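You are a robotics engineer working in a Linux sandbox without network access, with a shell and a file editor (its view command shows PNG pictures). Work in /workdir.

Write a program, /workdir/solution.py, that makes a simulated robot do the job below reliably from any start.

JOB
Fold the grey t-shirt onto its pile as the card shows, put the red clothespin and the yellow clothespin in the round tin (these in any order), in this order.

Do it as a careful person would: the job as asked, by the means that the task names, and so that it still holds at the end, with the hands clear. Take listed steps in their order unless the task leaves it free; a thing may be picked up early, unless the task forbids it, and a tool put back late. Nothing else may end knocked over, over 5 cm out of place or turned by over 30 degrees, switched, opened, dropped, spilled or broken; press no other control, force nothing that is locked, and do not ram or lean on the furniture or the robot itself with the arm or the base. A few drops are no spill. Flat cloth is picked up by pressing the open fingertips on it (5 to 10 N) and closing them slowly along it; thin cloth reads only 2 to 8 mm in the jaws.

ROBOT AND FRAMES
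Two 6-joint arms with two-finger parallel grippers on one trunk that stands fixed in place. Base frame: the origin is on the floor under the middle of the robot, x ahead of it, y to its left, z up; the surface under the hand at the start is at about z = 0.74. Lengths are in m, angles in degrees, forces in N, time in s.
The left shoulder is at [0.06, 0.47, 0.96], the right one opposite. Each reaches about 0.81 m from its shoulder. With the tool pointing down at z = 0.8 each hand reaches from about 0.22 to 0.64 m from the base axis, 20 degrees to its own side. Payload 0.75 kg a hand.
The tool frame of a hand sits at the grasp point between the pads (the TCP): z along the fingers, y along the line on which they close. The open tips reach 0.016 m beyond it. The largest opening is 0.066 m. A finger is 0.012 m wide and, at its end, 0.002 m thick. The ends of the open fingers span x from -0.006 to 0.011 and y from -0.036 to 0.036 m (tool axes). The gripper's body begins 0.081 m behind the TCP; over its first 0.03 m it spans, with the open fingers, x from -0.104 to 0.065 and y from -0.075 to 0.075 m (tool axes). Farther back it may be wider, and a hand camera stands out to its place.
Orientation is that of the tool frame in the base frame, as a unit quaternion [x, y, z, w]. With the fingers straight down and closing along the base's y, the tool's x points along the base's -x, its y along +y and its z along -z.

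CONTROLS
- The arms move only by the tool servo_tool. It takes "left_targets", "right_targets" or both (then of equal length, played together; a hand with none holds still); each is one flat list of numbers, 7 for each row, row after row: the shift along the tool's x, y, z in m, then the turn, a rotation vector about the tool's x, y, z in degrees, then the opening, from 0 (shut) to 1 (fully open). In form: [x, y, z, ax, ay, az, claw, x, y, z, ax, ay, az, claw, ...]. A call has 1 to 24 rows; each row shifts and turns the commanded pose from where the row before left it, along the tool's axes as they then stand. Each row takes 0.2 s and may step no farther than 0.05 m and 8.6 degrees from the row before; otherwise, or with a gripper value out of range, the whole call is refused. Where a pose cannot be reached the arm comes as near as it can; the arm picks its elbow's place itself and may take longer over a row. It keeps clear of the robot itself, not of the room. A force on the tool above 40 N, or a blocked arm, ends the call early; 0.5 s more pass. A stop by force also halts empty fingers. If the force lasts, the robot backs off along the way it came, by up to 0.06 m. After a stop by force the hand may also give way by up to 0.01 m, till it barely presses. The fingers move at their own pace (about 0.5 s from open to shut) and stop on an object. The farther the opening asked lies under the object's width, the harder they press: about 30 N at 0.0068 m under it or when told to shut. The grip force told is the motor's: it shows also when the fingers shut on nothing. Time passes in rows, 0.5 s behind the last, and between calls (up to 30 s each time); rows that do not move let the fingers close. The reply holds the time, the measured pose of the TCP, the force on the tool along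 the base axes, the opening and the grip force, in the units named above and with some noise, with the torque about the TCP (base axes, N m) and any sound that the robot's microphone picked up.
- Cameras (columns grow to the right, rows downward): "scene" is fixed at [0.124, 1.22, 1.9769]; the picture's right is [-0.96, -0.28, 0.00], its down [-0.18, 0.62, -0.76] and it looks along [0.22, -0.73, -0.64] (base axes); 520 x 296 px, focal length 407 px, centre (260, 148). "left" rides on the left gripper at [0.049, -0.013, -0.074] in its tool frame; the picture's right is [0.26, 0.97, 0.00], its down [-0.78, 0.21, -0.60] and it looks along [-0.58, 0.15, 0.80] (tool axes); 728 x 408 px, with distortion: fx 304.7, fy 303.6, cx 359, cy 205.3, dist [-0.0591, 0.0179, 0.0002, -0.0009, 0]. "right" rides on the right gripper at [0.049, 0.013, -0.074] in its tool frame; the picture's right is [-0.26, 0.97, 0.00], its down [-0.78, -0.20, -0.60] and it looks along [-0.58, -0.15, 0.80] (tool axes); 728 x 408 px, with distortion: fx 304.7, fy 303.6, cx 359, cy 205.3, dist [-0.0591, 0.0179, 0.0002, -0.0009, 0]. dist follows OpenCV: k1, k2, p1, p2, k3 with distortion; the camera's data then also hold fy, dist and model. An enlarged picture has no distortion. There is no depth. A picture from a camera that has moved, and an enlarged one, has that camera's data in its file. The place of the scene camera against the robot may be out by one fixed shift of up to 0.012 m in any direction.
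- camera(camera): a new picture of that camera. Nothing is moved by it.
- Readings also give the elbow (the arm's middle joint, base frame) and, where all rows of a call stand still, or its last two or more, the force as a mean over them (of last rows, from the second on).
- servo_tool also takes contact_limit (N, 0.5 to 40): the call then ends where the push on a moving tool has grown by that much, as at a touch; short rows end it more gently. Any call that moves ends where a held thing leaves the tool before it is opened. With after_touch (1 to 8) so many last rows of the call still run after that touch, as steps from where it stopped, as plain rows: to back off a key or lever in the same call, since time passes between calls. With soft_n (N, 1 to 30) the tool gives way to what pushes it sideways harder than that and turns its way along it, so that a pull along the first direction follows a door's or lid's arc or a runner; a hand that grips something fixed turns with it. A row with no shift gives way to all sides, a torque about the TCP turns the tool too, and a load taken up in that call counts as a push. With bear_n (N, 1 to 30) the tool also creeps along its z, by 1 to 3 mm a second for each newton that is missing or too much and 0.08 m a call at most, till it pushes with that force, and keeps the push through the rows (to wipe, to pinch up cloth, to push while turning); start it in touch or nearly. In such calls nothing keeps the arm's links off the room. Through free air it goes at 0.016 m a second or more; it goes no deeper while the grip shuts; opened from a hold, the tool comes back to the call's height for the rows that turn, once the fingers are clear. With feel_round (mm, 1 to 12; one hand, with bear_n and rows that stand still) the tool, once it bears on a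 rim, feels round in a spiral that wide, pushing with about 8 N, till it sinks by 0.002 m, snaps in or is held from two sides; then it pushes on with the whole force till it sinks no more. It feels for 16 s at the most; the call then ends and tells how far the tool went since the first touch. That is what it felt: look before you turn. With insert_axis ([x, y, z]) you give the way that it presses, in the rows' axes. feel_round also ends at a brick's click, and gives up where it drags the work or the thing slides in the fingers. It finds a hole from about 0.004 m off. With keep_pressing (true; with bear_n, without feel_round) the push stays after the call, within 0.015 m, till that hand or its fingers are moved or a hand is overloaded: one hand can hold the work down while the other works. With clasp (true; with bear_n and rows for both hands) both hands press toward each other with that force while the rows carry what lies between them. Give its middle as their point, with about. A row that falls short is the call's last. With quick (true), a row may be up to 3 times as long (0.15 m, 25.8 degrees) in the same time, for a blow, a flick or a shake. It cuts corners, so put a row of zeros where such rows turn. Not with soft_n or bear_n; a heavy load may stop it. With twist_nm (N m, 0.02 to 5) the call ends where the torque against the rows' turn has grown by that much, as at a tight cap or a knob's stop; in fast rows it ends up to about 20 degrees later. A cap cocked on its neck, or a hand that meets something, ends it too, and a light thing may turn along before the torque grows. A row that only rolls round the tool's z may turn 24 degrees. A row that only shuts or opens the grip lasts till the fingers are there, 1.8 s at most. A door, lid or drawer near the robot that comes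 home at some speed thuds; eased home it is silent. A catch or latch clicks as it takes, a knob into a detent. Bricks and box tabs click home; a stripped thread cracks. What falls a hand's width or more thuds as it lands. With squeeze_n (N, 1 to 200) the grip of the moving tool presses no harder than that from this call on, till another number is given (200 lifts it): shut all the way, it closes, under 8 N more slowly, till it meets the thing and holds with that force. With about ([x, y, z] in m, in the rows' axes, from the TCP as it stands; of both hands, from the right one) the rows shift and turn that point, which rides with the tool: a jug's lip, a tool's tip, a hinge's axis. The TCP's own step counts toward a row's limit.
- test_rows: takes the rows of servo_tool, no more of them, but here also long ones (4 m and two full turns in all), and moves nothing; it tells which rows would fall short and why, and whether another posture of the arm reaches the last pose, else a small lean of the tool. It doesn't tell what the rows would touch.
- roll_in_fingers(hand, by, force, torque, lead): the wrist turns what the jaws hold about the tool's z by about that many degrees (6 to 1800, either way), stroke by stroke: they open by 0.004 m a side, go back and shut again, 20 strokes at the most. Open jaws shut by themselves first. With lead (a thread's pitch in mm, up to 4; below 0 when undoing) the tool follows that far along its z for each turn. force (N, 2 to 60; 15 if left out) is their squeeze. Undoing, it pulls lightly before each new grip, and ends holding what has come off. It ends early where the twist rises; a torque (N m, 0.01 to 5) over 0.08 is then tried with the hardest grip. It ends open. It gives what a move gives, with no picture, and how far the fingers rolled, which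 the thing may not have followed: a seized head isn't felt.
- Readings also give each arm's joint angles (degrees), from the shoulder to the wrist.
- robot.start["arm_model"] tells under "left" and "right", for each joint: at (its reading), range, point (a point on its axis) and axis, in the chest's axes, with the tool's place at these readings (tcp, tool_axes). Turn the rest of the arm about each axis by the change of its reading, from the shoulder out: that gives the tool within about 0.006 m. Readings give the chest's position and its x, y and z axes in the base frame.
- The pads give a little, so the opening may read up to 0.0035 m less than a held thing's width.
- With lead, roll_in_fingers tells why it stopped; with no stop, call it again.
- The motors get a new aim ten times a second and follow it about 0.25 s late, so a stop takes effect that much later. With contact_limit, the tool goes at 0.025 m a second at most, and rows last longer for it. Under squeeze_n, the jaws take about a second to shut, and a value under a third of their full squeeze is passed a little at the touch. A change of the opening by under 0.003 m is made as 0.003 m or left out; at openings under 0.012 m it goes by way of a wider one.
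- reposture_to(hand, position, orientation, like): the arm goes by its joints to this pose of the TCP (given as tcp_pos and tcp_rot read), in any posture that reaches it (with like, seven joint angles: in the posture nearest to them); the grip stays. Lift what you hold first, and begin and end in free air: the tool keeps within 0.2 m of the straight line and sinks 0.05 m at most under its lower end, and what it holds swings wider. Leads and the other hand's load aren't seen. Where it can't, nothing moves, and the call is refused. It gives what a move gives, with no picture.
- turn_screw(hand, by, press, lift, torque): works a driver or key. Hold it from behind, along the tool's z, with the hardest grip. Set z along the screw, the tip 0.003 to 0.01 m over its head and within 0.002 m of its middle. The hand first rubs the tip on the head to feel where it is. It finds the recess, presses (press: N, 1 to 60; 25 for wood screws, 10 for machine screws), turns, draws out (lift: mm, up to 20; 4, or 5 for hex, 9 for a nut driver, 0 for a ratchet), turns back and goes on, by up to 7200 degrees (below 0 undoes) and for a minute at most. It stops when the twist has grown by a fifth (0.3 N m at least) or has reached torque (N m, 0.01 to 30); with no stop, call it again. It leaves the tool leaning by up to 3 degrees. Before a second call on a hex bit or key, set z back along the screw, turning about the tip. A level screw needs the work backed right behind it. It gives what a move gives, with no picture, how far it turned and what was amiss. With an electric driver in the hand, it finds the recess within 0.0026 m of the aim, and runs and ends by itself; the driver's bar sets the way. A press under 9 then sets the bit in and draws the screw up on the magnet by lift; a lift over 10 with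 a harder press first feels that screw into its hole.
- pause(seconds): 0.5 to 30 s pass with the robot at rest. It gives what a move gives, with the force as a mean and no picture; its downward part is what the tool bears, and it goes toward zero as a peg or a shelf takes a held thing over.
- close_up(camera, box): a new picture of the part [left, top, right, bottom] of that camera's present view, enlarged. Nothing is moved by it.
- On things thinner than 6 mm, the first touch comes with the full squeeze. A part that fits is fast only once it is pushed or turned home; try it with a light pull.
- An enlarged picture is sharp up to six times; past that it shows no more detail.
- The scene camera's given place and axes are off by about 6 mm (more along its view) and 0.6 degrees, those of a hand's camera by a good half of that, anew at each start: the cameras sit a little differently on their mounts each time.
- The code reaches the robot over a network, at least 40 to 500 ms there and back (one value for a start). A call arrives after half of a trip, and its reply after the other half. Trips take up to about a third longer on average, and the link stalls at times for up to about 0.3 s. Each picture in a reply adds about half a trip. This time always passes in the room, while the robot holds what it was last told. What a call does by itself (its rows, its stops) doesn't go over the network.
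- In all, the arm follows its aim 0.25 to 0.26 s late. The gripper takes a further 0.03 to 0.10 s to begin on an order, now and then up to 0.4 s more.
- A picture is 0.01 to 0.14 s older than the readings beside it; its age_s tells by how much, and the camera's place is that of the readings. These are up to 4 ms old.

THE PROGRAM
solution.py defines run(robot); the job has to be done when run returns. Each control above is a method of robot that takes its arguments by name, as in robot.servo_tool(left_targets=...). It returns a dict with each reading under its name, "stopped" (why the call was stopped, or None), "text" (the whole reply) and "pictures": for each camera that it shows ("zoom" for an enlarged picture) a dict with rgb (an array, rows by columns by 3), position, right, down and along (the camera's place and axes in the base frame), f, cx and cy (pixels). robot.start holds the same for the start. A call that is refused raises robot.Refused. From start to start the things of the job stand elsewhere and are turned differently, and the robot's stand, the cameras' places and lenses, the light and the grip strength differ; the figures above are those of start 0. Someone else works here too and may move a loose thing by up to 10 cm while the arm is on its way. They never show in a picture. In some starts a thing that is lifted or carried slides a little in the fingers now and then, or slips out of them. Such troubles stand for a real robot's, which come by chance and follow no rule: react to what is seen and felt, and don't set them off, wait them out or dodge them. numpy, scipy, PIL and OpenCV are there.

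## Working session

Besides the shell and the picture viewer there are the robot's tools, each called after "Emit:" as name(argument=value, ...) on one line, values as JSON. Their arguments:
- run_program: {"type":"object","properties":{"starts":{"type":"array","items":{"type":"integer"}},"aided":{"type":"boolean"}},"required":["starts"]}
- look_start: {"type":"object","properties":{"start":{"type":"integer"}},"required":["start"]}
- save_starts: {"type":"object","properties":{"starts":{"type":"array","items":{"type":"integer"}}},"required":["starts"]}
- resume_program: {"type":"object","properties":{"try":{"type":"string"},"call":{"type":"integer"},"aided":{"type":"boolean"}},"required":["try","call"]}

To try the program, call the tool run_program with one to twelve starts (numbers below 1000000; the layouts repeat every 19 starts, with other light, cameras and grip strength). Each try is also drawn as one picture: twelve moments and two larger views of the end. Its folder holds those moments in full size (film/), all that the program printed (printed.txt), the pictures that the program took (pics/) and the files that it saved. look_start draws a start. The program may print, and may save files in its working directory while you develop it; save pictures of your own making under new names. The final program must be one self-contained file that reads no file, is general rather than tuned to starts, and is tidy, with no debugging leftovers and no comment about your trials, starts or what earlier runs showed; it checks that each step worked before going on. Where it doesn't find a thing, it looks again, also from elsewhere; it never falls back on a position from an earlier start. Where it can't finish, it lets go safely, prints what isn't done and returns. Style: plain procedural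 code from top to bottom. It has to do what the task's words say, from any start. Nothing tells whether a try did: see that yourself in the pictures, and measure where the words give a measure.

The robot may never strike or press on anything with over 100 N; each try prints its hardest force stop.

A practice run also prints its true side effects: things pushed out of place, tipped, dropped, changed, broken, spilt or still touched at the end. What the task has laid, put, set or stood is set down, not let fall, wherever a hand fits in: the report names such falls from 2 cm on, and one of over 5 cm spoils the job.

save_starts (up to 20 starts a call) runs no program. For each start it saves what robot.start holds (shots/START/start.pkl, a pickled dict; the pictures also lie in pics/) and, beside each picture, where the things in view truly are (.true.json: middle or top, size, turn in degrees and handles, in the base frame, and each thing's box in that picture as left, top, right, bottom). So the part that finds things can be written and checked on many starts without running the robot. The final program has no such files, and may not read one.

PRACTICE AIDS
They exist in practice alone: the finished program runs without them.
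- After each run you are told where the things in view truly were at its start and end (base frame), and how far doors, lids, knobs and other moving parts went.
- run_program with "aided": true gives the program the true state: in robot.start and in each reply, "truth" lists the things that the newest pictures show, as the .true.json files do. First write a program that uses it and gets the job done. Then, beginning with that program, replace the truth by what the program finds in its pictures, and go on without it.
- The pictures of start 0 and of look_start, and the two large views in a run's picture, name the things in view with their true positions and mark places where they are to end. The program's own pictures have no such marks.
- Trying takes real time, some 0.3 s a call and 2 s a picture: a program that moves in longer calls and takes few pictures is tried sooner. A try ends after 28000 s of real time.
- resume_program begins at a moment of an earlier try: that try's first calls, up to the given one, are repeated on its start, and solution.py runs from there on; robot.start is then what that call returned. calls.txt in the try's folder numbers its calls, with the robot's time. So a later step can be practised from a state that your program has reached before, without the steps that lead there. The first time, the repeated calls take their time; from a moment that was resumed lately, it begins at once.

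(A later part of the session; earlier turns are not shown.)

View /workdir/v/a.png

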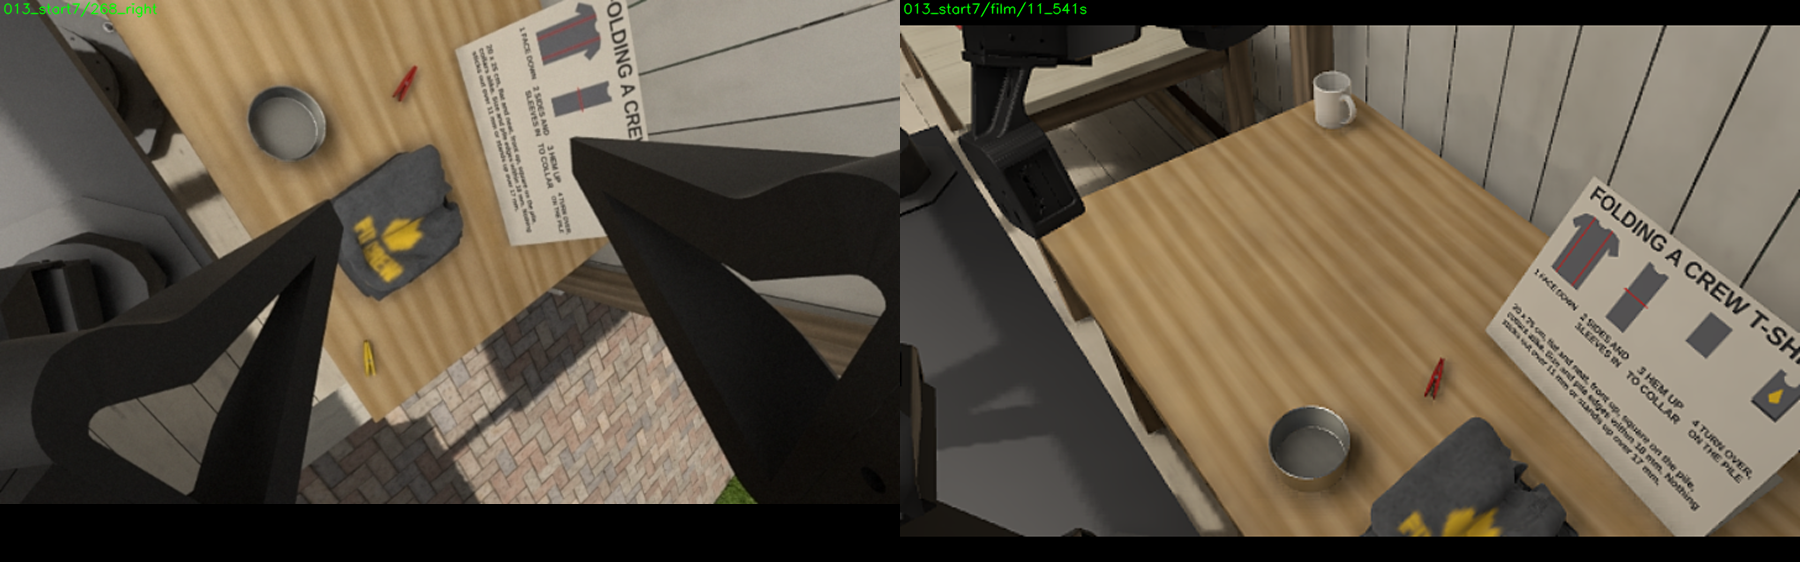

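```bash
cd /workdir; ls; wc -l src/*.py dev/*.py
```

```text
__pycache__
dev
pics
runs
shots
solution.py
src
start0
v
   355 src/a_core.py
   308 src/b_see.py
   231 src/c_things.py
   127 src/d_cloth.py
   277 src/e_shirt.py
    23 src/f_run.py
   176 dev/base.py
    18 dev/big.py
    15 dev/big2.py
    29 dev/cal1.py
    36 dev/cal2.py
    46 dev/cal3.py
    63 dev/cal4.py
    22 dev/cal5.py
    31 dev/cal6.py
    26 dev/dbg.py
     8 dev/exp1.py
    83 dev/exp2.py
    36 dev/exp3.py
    44 dev/fake.py
    21 dev/fake2.py
     7 dev/fk2.py
    18 dev/fk3.py
    29 dev/fr.py
    17 dev/ld.py
    10 dev/mkres.py
    15 dev/mont.py
    32 dev/ov.py
    25 dev/ov2.py
    34 dev/ov3.py
    18 dev/ov4.py
    16 dev/pinerr.py
    15 dev/res.py
    13 dev/seq.py
    21 dev/sheet.py
     1 dev/states.py
     6 dev/sv.py
    18 dev/t_fit.py
    13 dev/t_fit2.py
    11 dev/t_map.py
    15 dev/t_off.py
    20 dev/t_park.py
     8 dev/t_tin.py
    11 dev/tl.py
     9 dev/var1.py
    23 dev/vis.py
    80 dev/wrap.py
    18 dev/x_air.py
  2478 total
```

```bash
cd /workdir; cat src/a_core.py
```

```text
import itertools

import cv2
import numpy as np
from scipy.spatial import cKDTree
from scipy.spatial.transform import Rotation

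HANDS = ("left", "right")
SIDE = {"left": 1, "right": -1}
SHOULDER = {"left": np.array([0.06, 0.47, 0.96]), "right": np.array([0.06, -0.47, 0.96])}
TABLE = 0.74
UP = np.array([0.0, 0.0, 1.0])

# What is known during one run: the robot, its last reply, the aims of the hands, the map.
S = {}


# ---------------------------------------------------------------- small geometry

def vec(*values):
    return np.array(values, float)


def at(xy, z):
    return vec(xy[0], xy[1], z)


def length(v):
    return float(np.linalg.norm(v))


def unit(v):
    return np.asarray(v, float) / max(length(v), 1e-9)


def heading(v):
    return float(np.degrees(np.arctan2(v[1], v[0])))


def toward(degrees):
    return vec(np.cos(np.radians(degrees)), np.sin(np.radians(degrees)))


def across(v):
    return vec(-v[1], v[0])


def wrap(degrees, period=360):
    return (degrees + period / 2) % period - period / 2


def spin(axis, degrees):
    """Rotation about the x, y or z axis (0, 1, 2)."""
    c, s = np.cos(np.radians(degrees)), np.sin(np.radians(degrees))
    j, k = (axis + 1) % 3, (axis + 2) % 3
    R = np.eye(3)
    R[j, j], R[j, k], R[k, j], R[k, k] = c, -s, s, c
    return R


def tipped(R, degrees, azimuth):
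    """R with a downward tool leaned so that its fingers point more toward the azimuth."""
    return spin(2, azimuth) @ spin(1, -degrees) @ spin(2, -azimuth) @ R


def tool(closing, lean=0.0, azimuth=0.0):
    """Tool pointing down, closing along the given heading, then leaned toward the azimuth."""
    return tipped(spin(2, closing - 90) @ np.diag([-1.0, 1.0, -1.0]), lean, azimuth)


def turn_between(R1, R2):
    return Rotation.from_matrix(R1.T @ R2).as_rotvec(degrees=True)


# ---------------------------------------------------------------- the arms

UPPER_ARM, FOREARM, HAND = vec(0.06, 0.0, 0.3), 0.3, 0.2
FLANGE = np.array([[0.0, 0.0, 1.0], [0.0, 1.0, 0.0], [-1.0, 0.0, 0.0]])
MIRROR = vec(-1, 1, 1, -1, 1, -1)
LOWEST_JOINTS = vec(-150, -85, 22, -110, 8, -170)
HIGHEST_JOINTS = vec(150, 68.5, 165, 110, 123, 170)


def chain(hand, q):
    """Elbow, wrist, TCP and tool axes for waist, shoulder, elbow, roll, pitch and roll angles."""
    R = spin(2, q[0])
    elbow = SHOULDER[hand] + R @ spin(1, q[1]) @ UPPER_ARM
    R = R @ spin(1, q[1] + q[2] - 90)
    wrist = elbow + FOREARM * R[:, 0]
    R = R @ spin(0, q[3]) @ spin(1, q[4])
    return elbow, wrist, wrist + HAND * R[:, 0], R @ spin(0, q[5]) @ FLANGE


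def pose_of(hand, q):
    return chain(hand, q)[2:]


def joints_for(hand, p, R):
    """Joint angles of the elbow-up posture for a pose, or None beyond the arm's length."""
    w = p - HAND * R[:, 2] - SHOULDER[hand]
    d, a, b = length(w), length(UPPER_ARM), FOREARM
    if not 0.02 < d < a + b - 1e-4:
        return None
    crank = np.arctan2(UPPER_ARM[0], UPPER_ARM[2])
    shoulder = np.arctan2(length(w[:2]), w[2]) - np.arccos((a * a + d * d - b * b) / (2 * a * d)) - crank
    elbow = np.pi - np.arccos((a * a + b * b - d * d) / (2 * a * b)) + crank
    M = (spin(2, heading(w)) @ spin(1, np.degrees(shoulder + elbow) - 90)).T @ R @ FLANGE.T
    return np.degrees([np.arctan2(w[1], w[0]), shoulder, elbow, np.arctan2(M[1, 0], -M[2, 0]),
                       np.arccos(np.clip(M[0, 0], -1, 1)), np.arctan2(M[0, 1], M[0, 2])])


def read_joints(hand, reply):
    q = np.delete(reply[hand + "_joint angles"], 2)
    return q * MIRROR if hand == "left" else q


def reaches(hand, p, R):
    q = joints_for(hand, p, R)
    if q is None:
        return False
    q = q - S["errors"][hand][:6]
    return bool(np.all(q >= LOWEST_JOINTS) and np.all(q <= HIGHEST_JOINTS))


def clears_stand(p, R):
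    """Whether the gripper's body stays off the robot's own stand."""
    x, _, z = p - 0.11 * R[:, 2]
    return p[0] > 0.21 and x > 0.255 - 0.65 * (z - 0.87)


def other(hand):
    return HANDS[hand == "left"]


def bearing(hand, p):
    return heading(np.asarray(p[:2]) - SHOULDER[hand][:2])


def within_reach(hand, p, R):
    """The pose itself, or else with the least outward lean, or else drawn in toward the shoulder."""
    inward = unit(SHOULDER[hand] + 0.1 * UP - p)
    for short in np.arange(0, 0.3, 0.004):
        for lean in range(0, 100, 1 if short == 0 else 3):
            pose = p + short * inward, tipped(R, lean, bearing(hand, p))
            if pose[0][2] + (0.07 if pose[1][2, 2] > -0.62 else 1) < TABLE + 0.14:
                break
            if reaches(hand, *pose):
                return pose
    return None


def where(hand):
    """The true pose of the TCP: the readings, corrected by the calibration."""
    reply = S["reply"]
    read = np.array(reply[hand + "_tcp_pos"]), Rotation.from_quat(reply[hand + "_tcp_rot"]).as_matrix()
    q = read_joints(hand, reply)
    (p0, R0), (p1, R1) = pose_of(hand, q), pose_of(hand, q + S["errors"][hand][:6])
    return read[0] + p1 - p0, R1 @ R0.T @ read[1]


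def fingertips(p, R):
    return p + R @ vec(0.0025, 0, 0.016)


def tcp_for(tips, R):
    return tips - R @ vec(0.0025, 0, 0.016)


def call(name, **arguments):
    reply = getattr(S["robot"], name)(**arguments)
    if "left_tcp_pos" in reply:
        S["reply"] = reply
    return reply


def take_stock(hand):
    """Go on from where the hand is measured to be."""
    reply = S["reply"]
    S["sent"][hand] = np.array(reply[hand + "_tcp_pos"]), Rotation.from_quat(reply[hand + "_tcp_rot"]).as_matrix()
    S["aim"][hand] = (*where(hand), S["aim"][hand][2])


def turning(hand, start, end, count):
    """The tool's axes between two poses: a small turn is made directly, a large one as the joints go."""
    q0, q1 = joints_for(hand, *start[:2]), joints_for(hand, *end[:2])
    turn, shares = turn_between(start[1], end[1]), np.linspace(0, 1, count + 1)
    if q0 is None or q1 is None or (length(turn) < 45 and np.abs(q1 - q0).max() < 150):
        return start[1] @ Rotation.from_rotvec(np.outer(shares, turn), degrees=True).as_matrix()
    return [pose_of(hand, q0 + f * (q1 - q0))[1] for f in shares]


def plan_leg(hand, start, end, count):
    """Poses along a straight line."""
    poses = []
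    for f, R in zip(np.arange(1, count + 1) / count, turning(hand, start, end, count)[1:]):
        pose = within_reach(hand, start[0] + f * (end[0] - start[0]), R) or (poses[-1] if poses else start)[:2]
        poses.append((*pose, start[2] + f * (end[2] - start[2])))
    return poses


def as_sent(hand, pose):
    q = joints_for(hand, *pose[:2])
    return pose[:2] if q is None else pose_of(hand, q - S["errors"][hand][:6])


def move(*way, **options):
    """Move through waypoints {hand: (position, axes, opening)}; None keeps a value.

    A waypoint may also give "rows" (at least so many) or "step" (m per row at most).
    Returns False if the robot ended the move early.
    """
    hands = [h for h in HANDS if any(h in w for w in way)]
    if not hands:
        return True
    aim, sent = dict(S["aim"]), dict(S["sent"])
    rows = []
    for w in way:
        ends, count = {}, w.get("rows", 1)
        for h in hands:
            p, R, grip = [old if new is None else new for old, new in zip(aim[h], w.get(h, (None,) * 3))]
            ends[h] = (*(within_reach(h, p, R) or aim[h][:2]), grip)
            axes = turning(h, aim[h], ends[h], 6)
            count = max(count, length(ends[h][0] - aim[h][0]) / w.get("step", 0.046),
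                        6 * max(length(turn_between(a, b)) for a, b in zip(axes, axes[1:])) / 8.2)
        for poses in zip(*[plan_leg(h, aim[h], ends[h], int(np.ceil(count - 1e-6))) for h in hands]):
            goal = {h: as_sent(h, pose) for h, pose in zip(hands, poses)}
            shift = {h: goal[h][0] - sent[h][0] for h in hands}
            turn = {h: turn_between(sent[h][1], goal[h][1]) for h in hands}
            parts = int(max(max(length(shift[h]) / 0.0495, length(turn[h]) / 8.55) for h in hands)) + 1
            for _ in range(parts):
                row = {}
                for h, pose in zip(hands, poses):
                    p, R = sent[h]
                    sent[h] = p + shift[h] / parts, R @ Rotation.from_rotvec(turn[h] / parts, degrees=True).as_matrix()
                    row[h] = [*(R.T @ shift[h] / parts), *(turn[h] / parts), np.clip(pose[2], 0, 1)], sent[h], pose
                rows.append(row)
        aim.update(ends)
    for batch in np.array_split(rows, -(-len(rows) // 24)):
        targets = {h + "_targets": [float(v) for row in batch for v in row[h][0]] for h in hands}
        reply = call("servo_tool", **targets, **options)
        for h in hands:
            _, S["sent"][h], S["aim"][h] = batch[-1][h]
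        if reply["stopped"] or "out of reach" in reply["text"]:
            for h in hands:
                take_stock(h)
            return False
    return True


def lag(hand):
    """How far the hand has come to rest short of its aim."""
    return S["aim"][hand][0] - where(hand)[0]


def posture(hand, q, grip=1.0):
    """Waypoint for joint angles that are given for the left arm."""
    return (*pose_of(hand, vec(*q) * (1 if hand == "left" else MIRROR)), grip)


# ---------------------------------------------------------------- cameras

# The open fingers in a picture of the left hand's camera; the right one sees them mirrored.
FINGERS = ([(0, 85), (290, 80), (292, 140), (157, 408), (0, 408)],
           [(425, 175), (450, 130), (660, 226), (728, 236), (728, 408), (460, 408)])
# Likely size of each error: six joint offsets (degrees), the camera's turn (degrees) and shift (m).
ERROR_SIZE = vec(1.5, 1.0, 1.0, 3, 3, 3, 0.3, 0.3, 0.3, 0.0025, 0.0025, 0.0025)


def photograph(hand):
    picture = call("camera", camera=hand)["pictures"][hand]
    clear = np.zeros(picture["rgb"].shape[:2], np.uint8)
    clear[3:-3, 3:-3] = 1
    cv2.fillPoly(clear, [np.array(finger) for finger in FINGERS], 0)
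    return {"hand": hand, "picture": picture, "joints": read_joints(hand, S["reply"]),
            "clear": clear if hand == "left" else clear[:, ::-1].copy(), "other": where(other(hand))}


def camera_pose(view, errors):
    """True place and axes (as columns: right, down, along) of the camera that took a view."""
    picture, hand, q = view["picture"], view["hand"], view["joints"]
    (p0, R0), (p1, R1) = pose_of(hand, q), pose_of(hand, q + errors[:6])
    axes = R1 @ R0.T @ np.array([picture["right"], picture["down"], picture["along"]]).T
    axes = axes @ spin(0, errors[6]) @ spin(1, errors[7]) @ spin(2, errors[8])
    return p1 + R1 @ R0.T @ (np.array(picture["position"]) - p0) + axes @ errors[9:12], axes


def pixels_of(view, points):
    """Where points of the base frame show in a view, and the camera's place."""
    picture = view["picture"]
    place, axes = camera_pose(view, S["errors"][view["hand"]])
    d = (points - place) @ axes
    x, y = np.moveaxis(d[..., :2] / np.maximum(d[..., 2:], 1e-3), -1, 0)
    r2 = np.minimum(x * x + y * y, 3.0)
    k1, k2, p1, p2, k3 = picture["dist"]
    gain = 1 + r2 * (k1 + r2 * (k2 + r2 * k3))
    u = picture["cx"] + picture["f"] * (x * gain + 2 * p1 * x * y + p2 * (r2 + 2 * x * x))
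    v = picture["cy"] + picture["fy"] * (y * gain + 2 * p2 * x * y + p1 * (r2 + 2 * y * y))
    return np.where((r2 < 3.0)[..., None], np.stack([u, v], -1) - 0.5, -1e4).astype(np.float32), place


def features(view):
    """Rays (in the camera's axes) and descriptors of the distinctive spots of a view."""
    picture = view["picture"]
    grey = cv2.cvtColor(picture["rgb"], cv2.COLOR_RGB2GRAY)
    spots, marks = cv2.SIFT_create(1200, contrastThreshold=0.015).detectAndCompute(grey, view["clear"])
    if len(spots) < 3:
        return np.zeros((3, 3)), np.zeros((3, 128), np.float32)
    K = np.array([[picture["f"], 0, picture["cx"]], [0, picture["fy"], picture["cy"]], [0, 0, 1]])
    flat = cv2.undistortPoints(np.array([[s.pt] for s in spots]) + 0.25, K, vec(*picture["dist"]))[:, 0]
    rays = np.c_[flat, np.ones(len(flat))]
    return rays / np.linalg.norm(rays, axis=1)[:, None], np.sqrt(marks / marks.sum(1, keepdims=True))


def calibrate(views):
    """Find the joint and camera errors for which the rays to the same spots meet. Returns how many do."""
    found = [features(view) for view in views]
    pairs = []
    for i, j in itertools.combinations(range(len(views)), 2):
        alike = found[i][1] @ found[j][1].T
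        best = alike.argmax(1)
        second, first = np.sqrt(np.maximum(2 - 2 * np.sort(alike, 1)[:, -2:], 0)).T
        for n in np.flatnonzero((first < 0.75 * second) & (alike.argmax(0)[best] == np.arange(len(best)))):
            pairs.append([i, j, *found[i][0][n], *found[j][0][best[n]]])
    if len(pairs) < 50:
        return 0
    pairs = np.array(pairs)
    i, j = pairs[:, :2].astype(int).T

    def misses(x):
        errors = dict(zip(HANDS, x.reshape(2, -1) * ERROR_SIZE))
        places, axes = map(np.array, zip(*[camera_pose(view, errors[view["hand"]]) for view in views]))
        a, b = np.einsum("nij,nj->ni", axes[i], pairs[:, 2:5]), np.einsum("nij,nj->ni", axes[j], pairs[:, 5:8])
        base = places[j] - places[i]
        spread = (np.cross(a, base) ** 2).sum(1) + (np.cross(b, base) ** 2).sum(1)
        return views[0]["picture"]["f"] * (np.cross(a, b) * base).sum(1) / np.sqrt(spread + 1e-12)

    x = np.zeros(2 * len(ERROR_SIZE))
    for scale in (25, 20, 15, 12, 8, 6, 4, 3, 2, 1.5, 1, 1, 0.8, 0.8, 0.8):
        miss = misses(x)
        slope = np.array([misses(x + 1e-4 * e) - miss for e in np.eye(len(x))]).T / 1e-4
        weight = 1 / (scale * (1 + (miss / scale) ** 2)) ** 2
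        x -= np.linalg.solve(slope.T @ (slope * weight[:, None]) + np.eye(len(x)), slope.T @ (weight * miss) + x)
    S["errors"] = dict(zip(HANDS, x.reshape(2, -1) * ERROR_SIZE))
    for hand in HANDS:
        q = joints_for(hand, *S["sent"][hand])
        S["aim"][hand] = (*pose_of(hand, q + S["errors"][hand][:6]), S["aim"][hand][2])
    return int(np.sum(np.abs(misses(x)) < 1.5))


def begin(robot):
    S.clear()
    S.update(robot=robot, reply=robot.start, sent={}, closing={}, aim={h: (None, None, 1.0) for h in HANDS},
             errors={h: np.zeros(len(ERROR_SIZE)) for h in HANDS})
    for hand in HANDS:
        take_stock(hand)
```

```bash
cd /workdir; cat src/d_cloth.py src/f_run.py dev/wrap.py dev/var1.py dev/dbg.py dev/build.sh
```

```text
# ---------------------------------------------------------------- handling cloth

JOINT_STIFFNESS = vec(150, 150, 150, 50, 50, 50)


def pinch_axes(hand, xy, closing, slack):
    """Tool axes for a pinch: the closing line level and near a heading, the tool as upright as can be."""
    choices = []
    outward = xy + 0.008 * toward(bearing(hand, xy))
    for off, flip in itertools.product(range(-slack, slack + 1, 10), (0, 180)):
        turn = closing + off + flip
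        for lean in sorted(range(-27, 40, 3), key=abs):
            R = tool(turn, lean, turn - 90)
            p = tips_at(outward, 0.0, R)[0]
            if reaches(hand, p, R) and clears_stand(tips_at(xy, -0.01, R)[0], R):
                choices.append((abs(lean) + 0.3 * abs(off) + 0.12 * abs(joints_for(hand, p, R)[5]), R))
                break
    return min(choices, key=lambda choice: choice[0])[1] if choices else None


def pressing(hand, p, R, force):
    """The change of aim that makes the soft arm press its fingertips straight down."""
    q, step = joints_for(hand, p, R), 0.01
    slope = np.array([fingertips(*pose_of(hand, q + e)) - fingertips(p, R) for e in step * np.eye(6)]) / np.radians(step)
    give = slope.T @ (slope[:, 2] / JOINT_STIFFNESS)
    return -give / give[2] * np.clip(force * give[2], 0.001 * force, 0.004 * force)


def holds(*hands):
    return all(0.0012 < opening(h) < 0.02 for h in hands)


def try_pinch(grips, width, force, floor):
    axes = {h: pinch_axes(h, *grip) for h, grip in grips.items()}
    if any(R is None for R in axes.values()):
        return

    def level(above):
        return {h: tips_at(grips[h][0], floor + above, axes[h], width) for h in grips}

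    way = [level(0.11)] if max(height(h) for h in grips) > floor + 0.07 else []
    if not move(*way, level(0.04), level(0.022)):
        return
    press = {}
    for h in grips:
        p = level(0.0)[h][0]
        press[h] = p + np.clip(lag(h), -0.012, 0.012) + pressing(h, p, axes[h], force)
        S["closing"][h] = heading(axes[h][:2, 1])
    lift = dict({h: (level(0.03)[h][0], None, 0.0) for h in grips}, rows=2)
    if not move(dict({h: (press[h] + 0.002 * UP, None, None) for h in grips}, rows=3), {"rows": 1},
                dict({h: (press[h], None, 0.1) for h in grips}, rows=5), {h: (None, None, 0.0) for h in grips}, lift):
        move({h: (None, None, 0.0) for h in grips}, lift)


def pinch(grips, width=0.6, floor=0.0):
    """Press open fingertips on the cloth at {hand: (place, closing heading, slack)}, shut them slowly, lift a little."""
    for more, force in ((0.0, 6.0), (0.15, 8.0)):
        try_pinch(grips, min(width + more, 1.0), force, floor)
        grips = {h: grip for h, grip in grips.items() if not holds(h)}
        if not grips:
            return True
    return False


def held_at(hand, xy, above, lean=0.0, azimuth=0.0, turn=0.0):
    return tips_at(xy, above, tool(S["closing"][hand] + turn, lean, azimuth))


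def mirror_turn(hand, axis):
    """How far a pinch turns when its cloth is folded over a line with this heading."""
    return 2 * wrap(axis - S["closing"][hand] + 90, 180)


def tips_of(hand):
    return fingertips(*where(hand))[:2]


def let_go(*hands):
    """Open the fingers and take them up out of the cloth."""
    out = {h: S["aim"][h][0] - 0.035 * S["aim"][h][1][:, 2] for h in hands}
    move(dict({h: (S["aim"][h][0] + 0.002 * UP, None, 0.4) for h in hands}, rows=2),
         dict({h: (out[h], None, None) for h in hands}, rows=2), {h: (out[h] + 0.09 * UP, None, None) for h in hands})


def put_down():
    """Lay whatever the hands still hold onto the middle of the table, and let go."""
    hands = [h for h in HANDS if holds(h)]
    if hands and max(height(h) for h in hands) > 0.08:
        move({h: held_at(h, (0.45, 0.1 * SIDE[h] * (len(hands) - 1)), 0.3) for h in hands},
             {h: held_at(h, (0.33, 0.1 * SIDE[h] * (len(hands) - 1)), 0.02) for h in hands})
    let_go(*[h for h in HANDS if opening(h) < 0.02 or height(h) < 0.08])


def just_inside(mask, point, inset=0.022):
    """A pinch a little way in from a point of the outline."""
    inward = unit(GRID[mask & spot_of(point, 0.05)].mean(0) - point)
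    return point + inset * inward, heading(inward) + 90, 90


def outermost(mask, direction):
    points = outline(mask)
    return points[np.argmax(points @ toward(direction))]


def hands_apart():
    return length(tips_of("left") - tips_of("right"))


def lay(width, depths, middle=None):
    """Hang the shirt taut between both hands and draw it over the table toward the robot, which spreads it.

    It hangs down between the two depths.
    """
    end, middle = S["spot"][0], middle or S["spot"][1]

    def line(x, above):
        return {h: held_at(h, (x, middle + SIDE[h] * width / 2), above) for h in HANDS}

    knee = end + 1.35 * depths[0]
    return move(line(max(knee + 0.02, end + 1.1 * depths[1]), depths[1] + 0.03), {"rows": 2}) and holds(*HANDS) \
        and move(line(knee, depths[0]), line(end + 0.04, 0.045), dict(line(end, 0.015), rows=2)) and holds(*HANDS)


def turn_with_cloth(*hands):
    """The hands that have just taken hold are to turn as the line between the hands turns across the table."""
    for hand in hands:
        S["closing"][hand] += wrap(90 - heading(tips_of("left") - tips_of("right")))
# ---------------------------------------------------------------- the job

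def run(robot):
    begin(robot)
    missing = survey()
    if missing:
        print("Nothing done; not found:", ", ".join(missing))
        return
    clear_work_area()
    if not fold_shirt():
        print("The shirt is not folded onto its pile.")
    put_down()
    S["heap"] = S["pile"]["mask"]
    if "tin home" in S and not bring("tin", S["tin home"]):
        print("The tin is not back in its place.")
    onto = 0.004
    for pin in PINS:
        if put_in_tin(pin, onto):
            del S["things"][pin]
            onto += 0.011
        else:
            print("The", pin, "clothespin is not in the tin.")
    rise(HANDS, 0.2)
# ---- development wrappers
LIMIT = 4400
_call2 = call
def call(name, **a):
    if time.time() - T0 > LIMIT and not S.get("over"):
        S["over"] = 1; raise RuntimeError("time")
    return _call2(name, **a)
def tr(tag=""):
    t = [t for t in S.get("truth") or [] if t["name"] == "grey t-shirt"]
    if t: note(tag, {k: v for k, v in t[0].items() if k not in ("name", "box")})
def snap(tag, centre=(0.45, 0.0, 0.85), r=0.42):
    c = S["robot"].start["pictures"].get("scene") or S.get("scene")
    if c is None: c = call("camera", camera="scene")["pictures"]["scene"]
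    S["scene"] = c
    d = (vec(*centre) - c["position"]) @ np.array([c["right"], c["down"], c["along"]]).T
    u, v, s = c["cx"] + c["f"] * d[0] / d[2], c["cy"] + c["f"] * d[1] / d[2], c["f"] * r / d[2]
    H, W = c["rgb"].shape[:2]
    box = [int(max(u - s, 0)), int(max(v - 0.75 * s, 0)), int(min(u + s, W)), int(min(v + 0.75 * s, H))]
    try:
        im = call("close_up", camera="scene", box=box)["pictures"]["zoom"]["rgb"]
        cv2.imwrite(f"{len(LOG):03d}_{tag}.jpg", im[..., ::-1])
    except S["robot"].Refused as e: note("snap refused", e)
def state(): return {k: v for k, v in S.items() if k not in ("robot", "reply", "scene")}
_find_shirt = find_shirt
def find_shirt(views, *a, **k):
    if "things" in S: keep("see", (views, state())); tr("see")
    if S.get("snaps") == 2 and len(views) == 2: snap("flat", (0.42, 0.02, 0.75), 0.26)
    return _find_shirt(views, *a, **k)
def logged(name, show=lambda r: r, after=None):
    f = globals()[name]
    def g(*a, **k):
        note(">", name)
        r = f(*a, **k)
        note("<", name, show(r))
        if after: after()
        return r
    globals()[name] = g
_fit = fit_pattern
def fit_pattern(*a):
    f = _fit(*a); note("fit", round(heading(f["up"])), f["hem"], "gap", round(f["gap"], 4), "edge", round(f["edge"], 2), "print", round(area(a[0]["print"]), 4)); return f
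_try = try_pinch
def try_pinch(grips, *a):
    t = time.time(); _try(grips, *a)
    note("pinch", a, "real", round(time.time() - t), [(h, g[0], round(S["closing"].get(h, 0)), "lean", round(np.degrees(np.arccos(min(1, -where(h)[1][2, 2])))), "op", opening(h), S["reply"][h + "_grasp_force"], "tips", fingertips(*where(h))) for h, g in grips.items()])
_move = move
def move(*way, **k):
    ok = _move(*way, **k)
    held = [h for h in HANDS if holds(h) and h in S["closing"] and S.get("snaps")]
    if held and any(h in w for w in way for h in held) and max(height(h) for h in held) > 0.15:
        p = np.mean([fingertips(*where(h)) for h in held], axis=0)
        snap("hang", (p[0], p[1], (p[2] + TABLE) / 2), 0.42 if len(held) > 1 else 0.28)
    return ok
_let_go = let_go
def let_go(*hands):
    if hands and S.get("snaps") == 2 and holds(*hands):
        p = np.mean([fingertips(*where(h)) for h in hands], axis=0); snap("release", p + (0.04, 0, 0), 0.3)
        note("release at", [fingertips(*where(h)) for h in hands], [opening(h) for h in hands])
    _let_go(*hands)
def see_pile():
    views = [v for q in (SURVEY[6], SURVEY[7]) for v in views_from(q, ["right"])] + look_at("right", S["pile"]["middle"], 0.45)
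    keep("pile", (views, state())); tr("pile"); snap("pile", at(S["pile"]["middle"], 0.78), 0.2)
def setsnaps(n): return lambda: S.update(snaps=n)
for n in ("take_from_heap", "take_corner", "take_tail", "open_out", "near_fold", "fold_far_side", "fold_hem", "box_of", "bring", "put_in_tin", "is_in_tin", "fold_shirt"): logged(n)
logged("put_on_pile", after=see_pile)
logged("clear_work_area", lambda r: S["things"], after=setsnaps(1))
_near = turn_over
def turn_over(*a):
    S["snaps"] = 2; note("> turn_over, face up", S["face up"]); r = _near(*a); note("< turn_over", r); return r
_lay = lay
def lay(*a):
    r = _lay(*a); note("lay", a, r, "apart %.3f" % hands_apart(), [(opening(h), S["reply"][h + "_force"]) for h in HANDS]); return r
_run = run
def run(robot):
    try:
        variant(startno()); _run(robot)
    except Exception:
        import traceback
        note(traceback.format_exc()); print("EXC")
    finally:
        dump()
STARTS = [0, 1, 2, 3, 4, 6, 7, 8, 11, 14, 15, 18]
def variant(k):
    i = (STARTS + [k]).index(k) % 12
    rows = [("mid", .75, .012, 0, 0, .09), ("corner", .75, .02, 0, 0, .05), ("mid", 1.0, .025, 0, 0, .09), ("mid", .75, .02, 50, 30, .09),
            ("corner", 1.0, .025, 0, 0, .09), ("mid", 1.0, .03, 50, 30, .05), ("mid", .75, .02, 0, 30, .05), ("corner", .75, .012, 0, 0, .025),
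            ("mid", 1.0, .02, 0, 30, .09), ("mid", .75, .012, 50, 30, .025), ("corner", .75, .025, 0, 30, .05), ("mid", 1.0, .035, 0, 0, .05)]
    V.update(zip(("grip", "width", "inset", "air lean", "pile lean", "release"), rows[i]))
    V["far short"] = (0.015, 0.003)[i % 2]
    print(list(V.values()))
# ---- development only
import os, pickle, time, json
_call = call
LOG = []
T0 = time.time()
def call(name, **arguments):
    t = time.time()
    reply = _call(name, **arguments)
    LOG.append((name, arguments, {k: v for k, v in reply.items() if k != "pictures"}, time.time() - t))
    if reply.get("truth"): S["truth"] = reply["truth"]
    if reply.get("stopped") or "out of reach" in reply.get("text", ""):
        note("STOP", name, reply.get("stopped"), reply["text"][:160].replace("\n", " "), reply["text"][-200:].replace("\n", " "))
    return reply
def note(*a):
    with np.printoptions(precision=4, suppress=True, linewidth=200), open("notes.txt", "a") as f:
        print(f"#{len(LOG)} t={S['reply']['t']:.0f} real={time.time()-T0:.0f}", *a, file=f)
def keep(name, obj):
    pickle.dump(obj, open(f"{len(LOG):03d}_{name}.pkl", "wb"))
def startno():
    import re
    return int(re.search(r"start(\d+)", os.getcwd()).group(1))
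def thing(name, truth=None):
    for t in truth or S["truth"]:
        if t["name"] == name: return t
def dump():
    pickle.dump(LOG, open("log.pkl", "wb"))
#!/bin/bash
# build.sh parts... -> solution.py
cd /workdir; : > solution.py; for f in "$@"; do cat $f >> solution.py; printf '\n\n' >> solution.py; done; python3 -m py_compile solution.py
```

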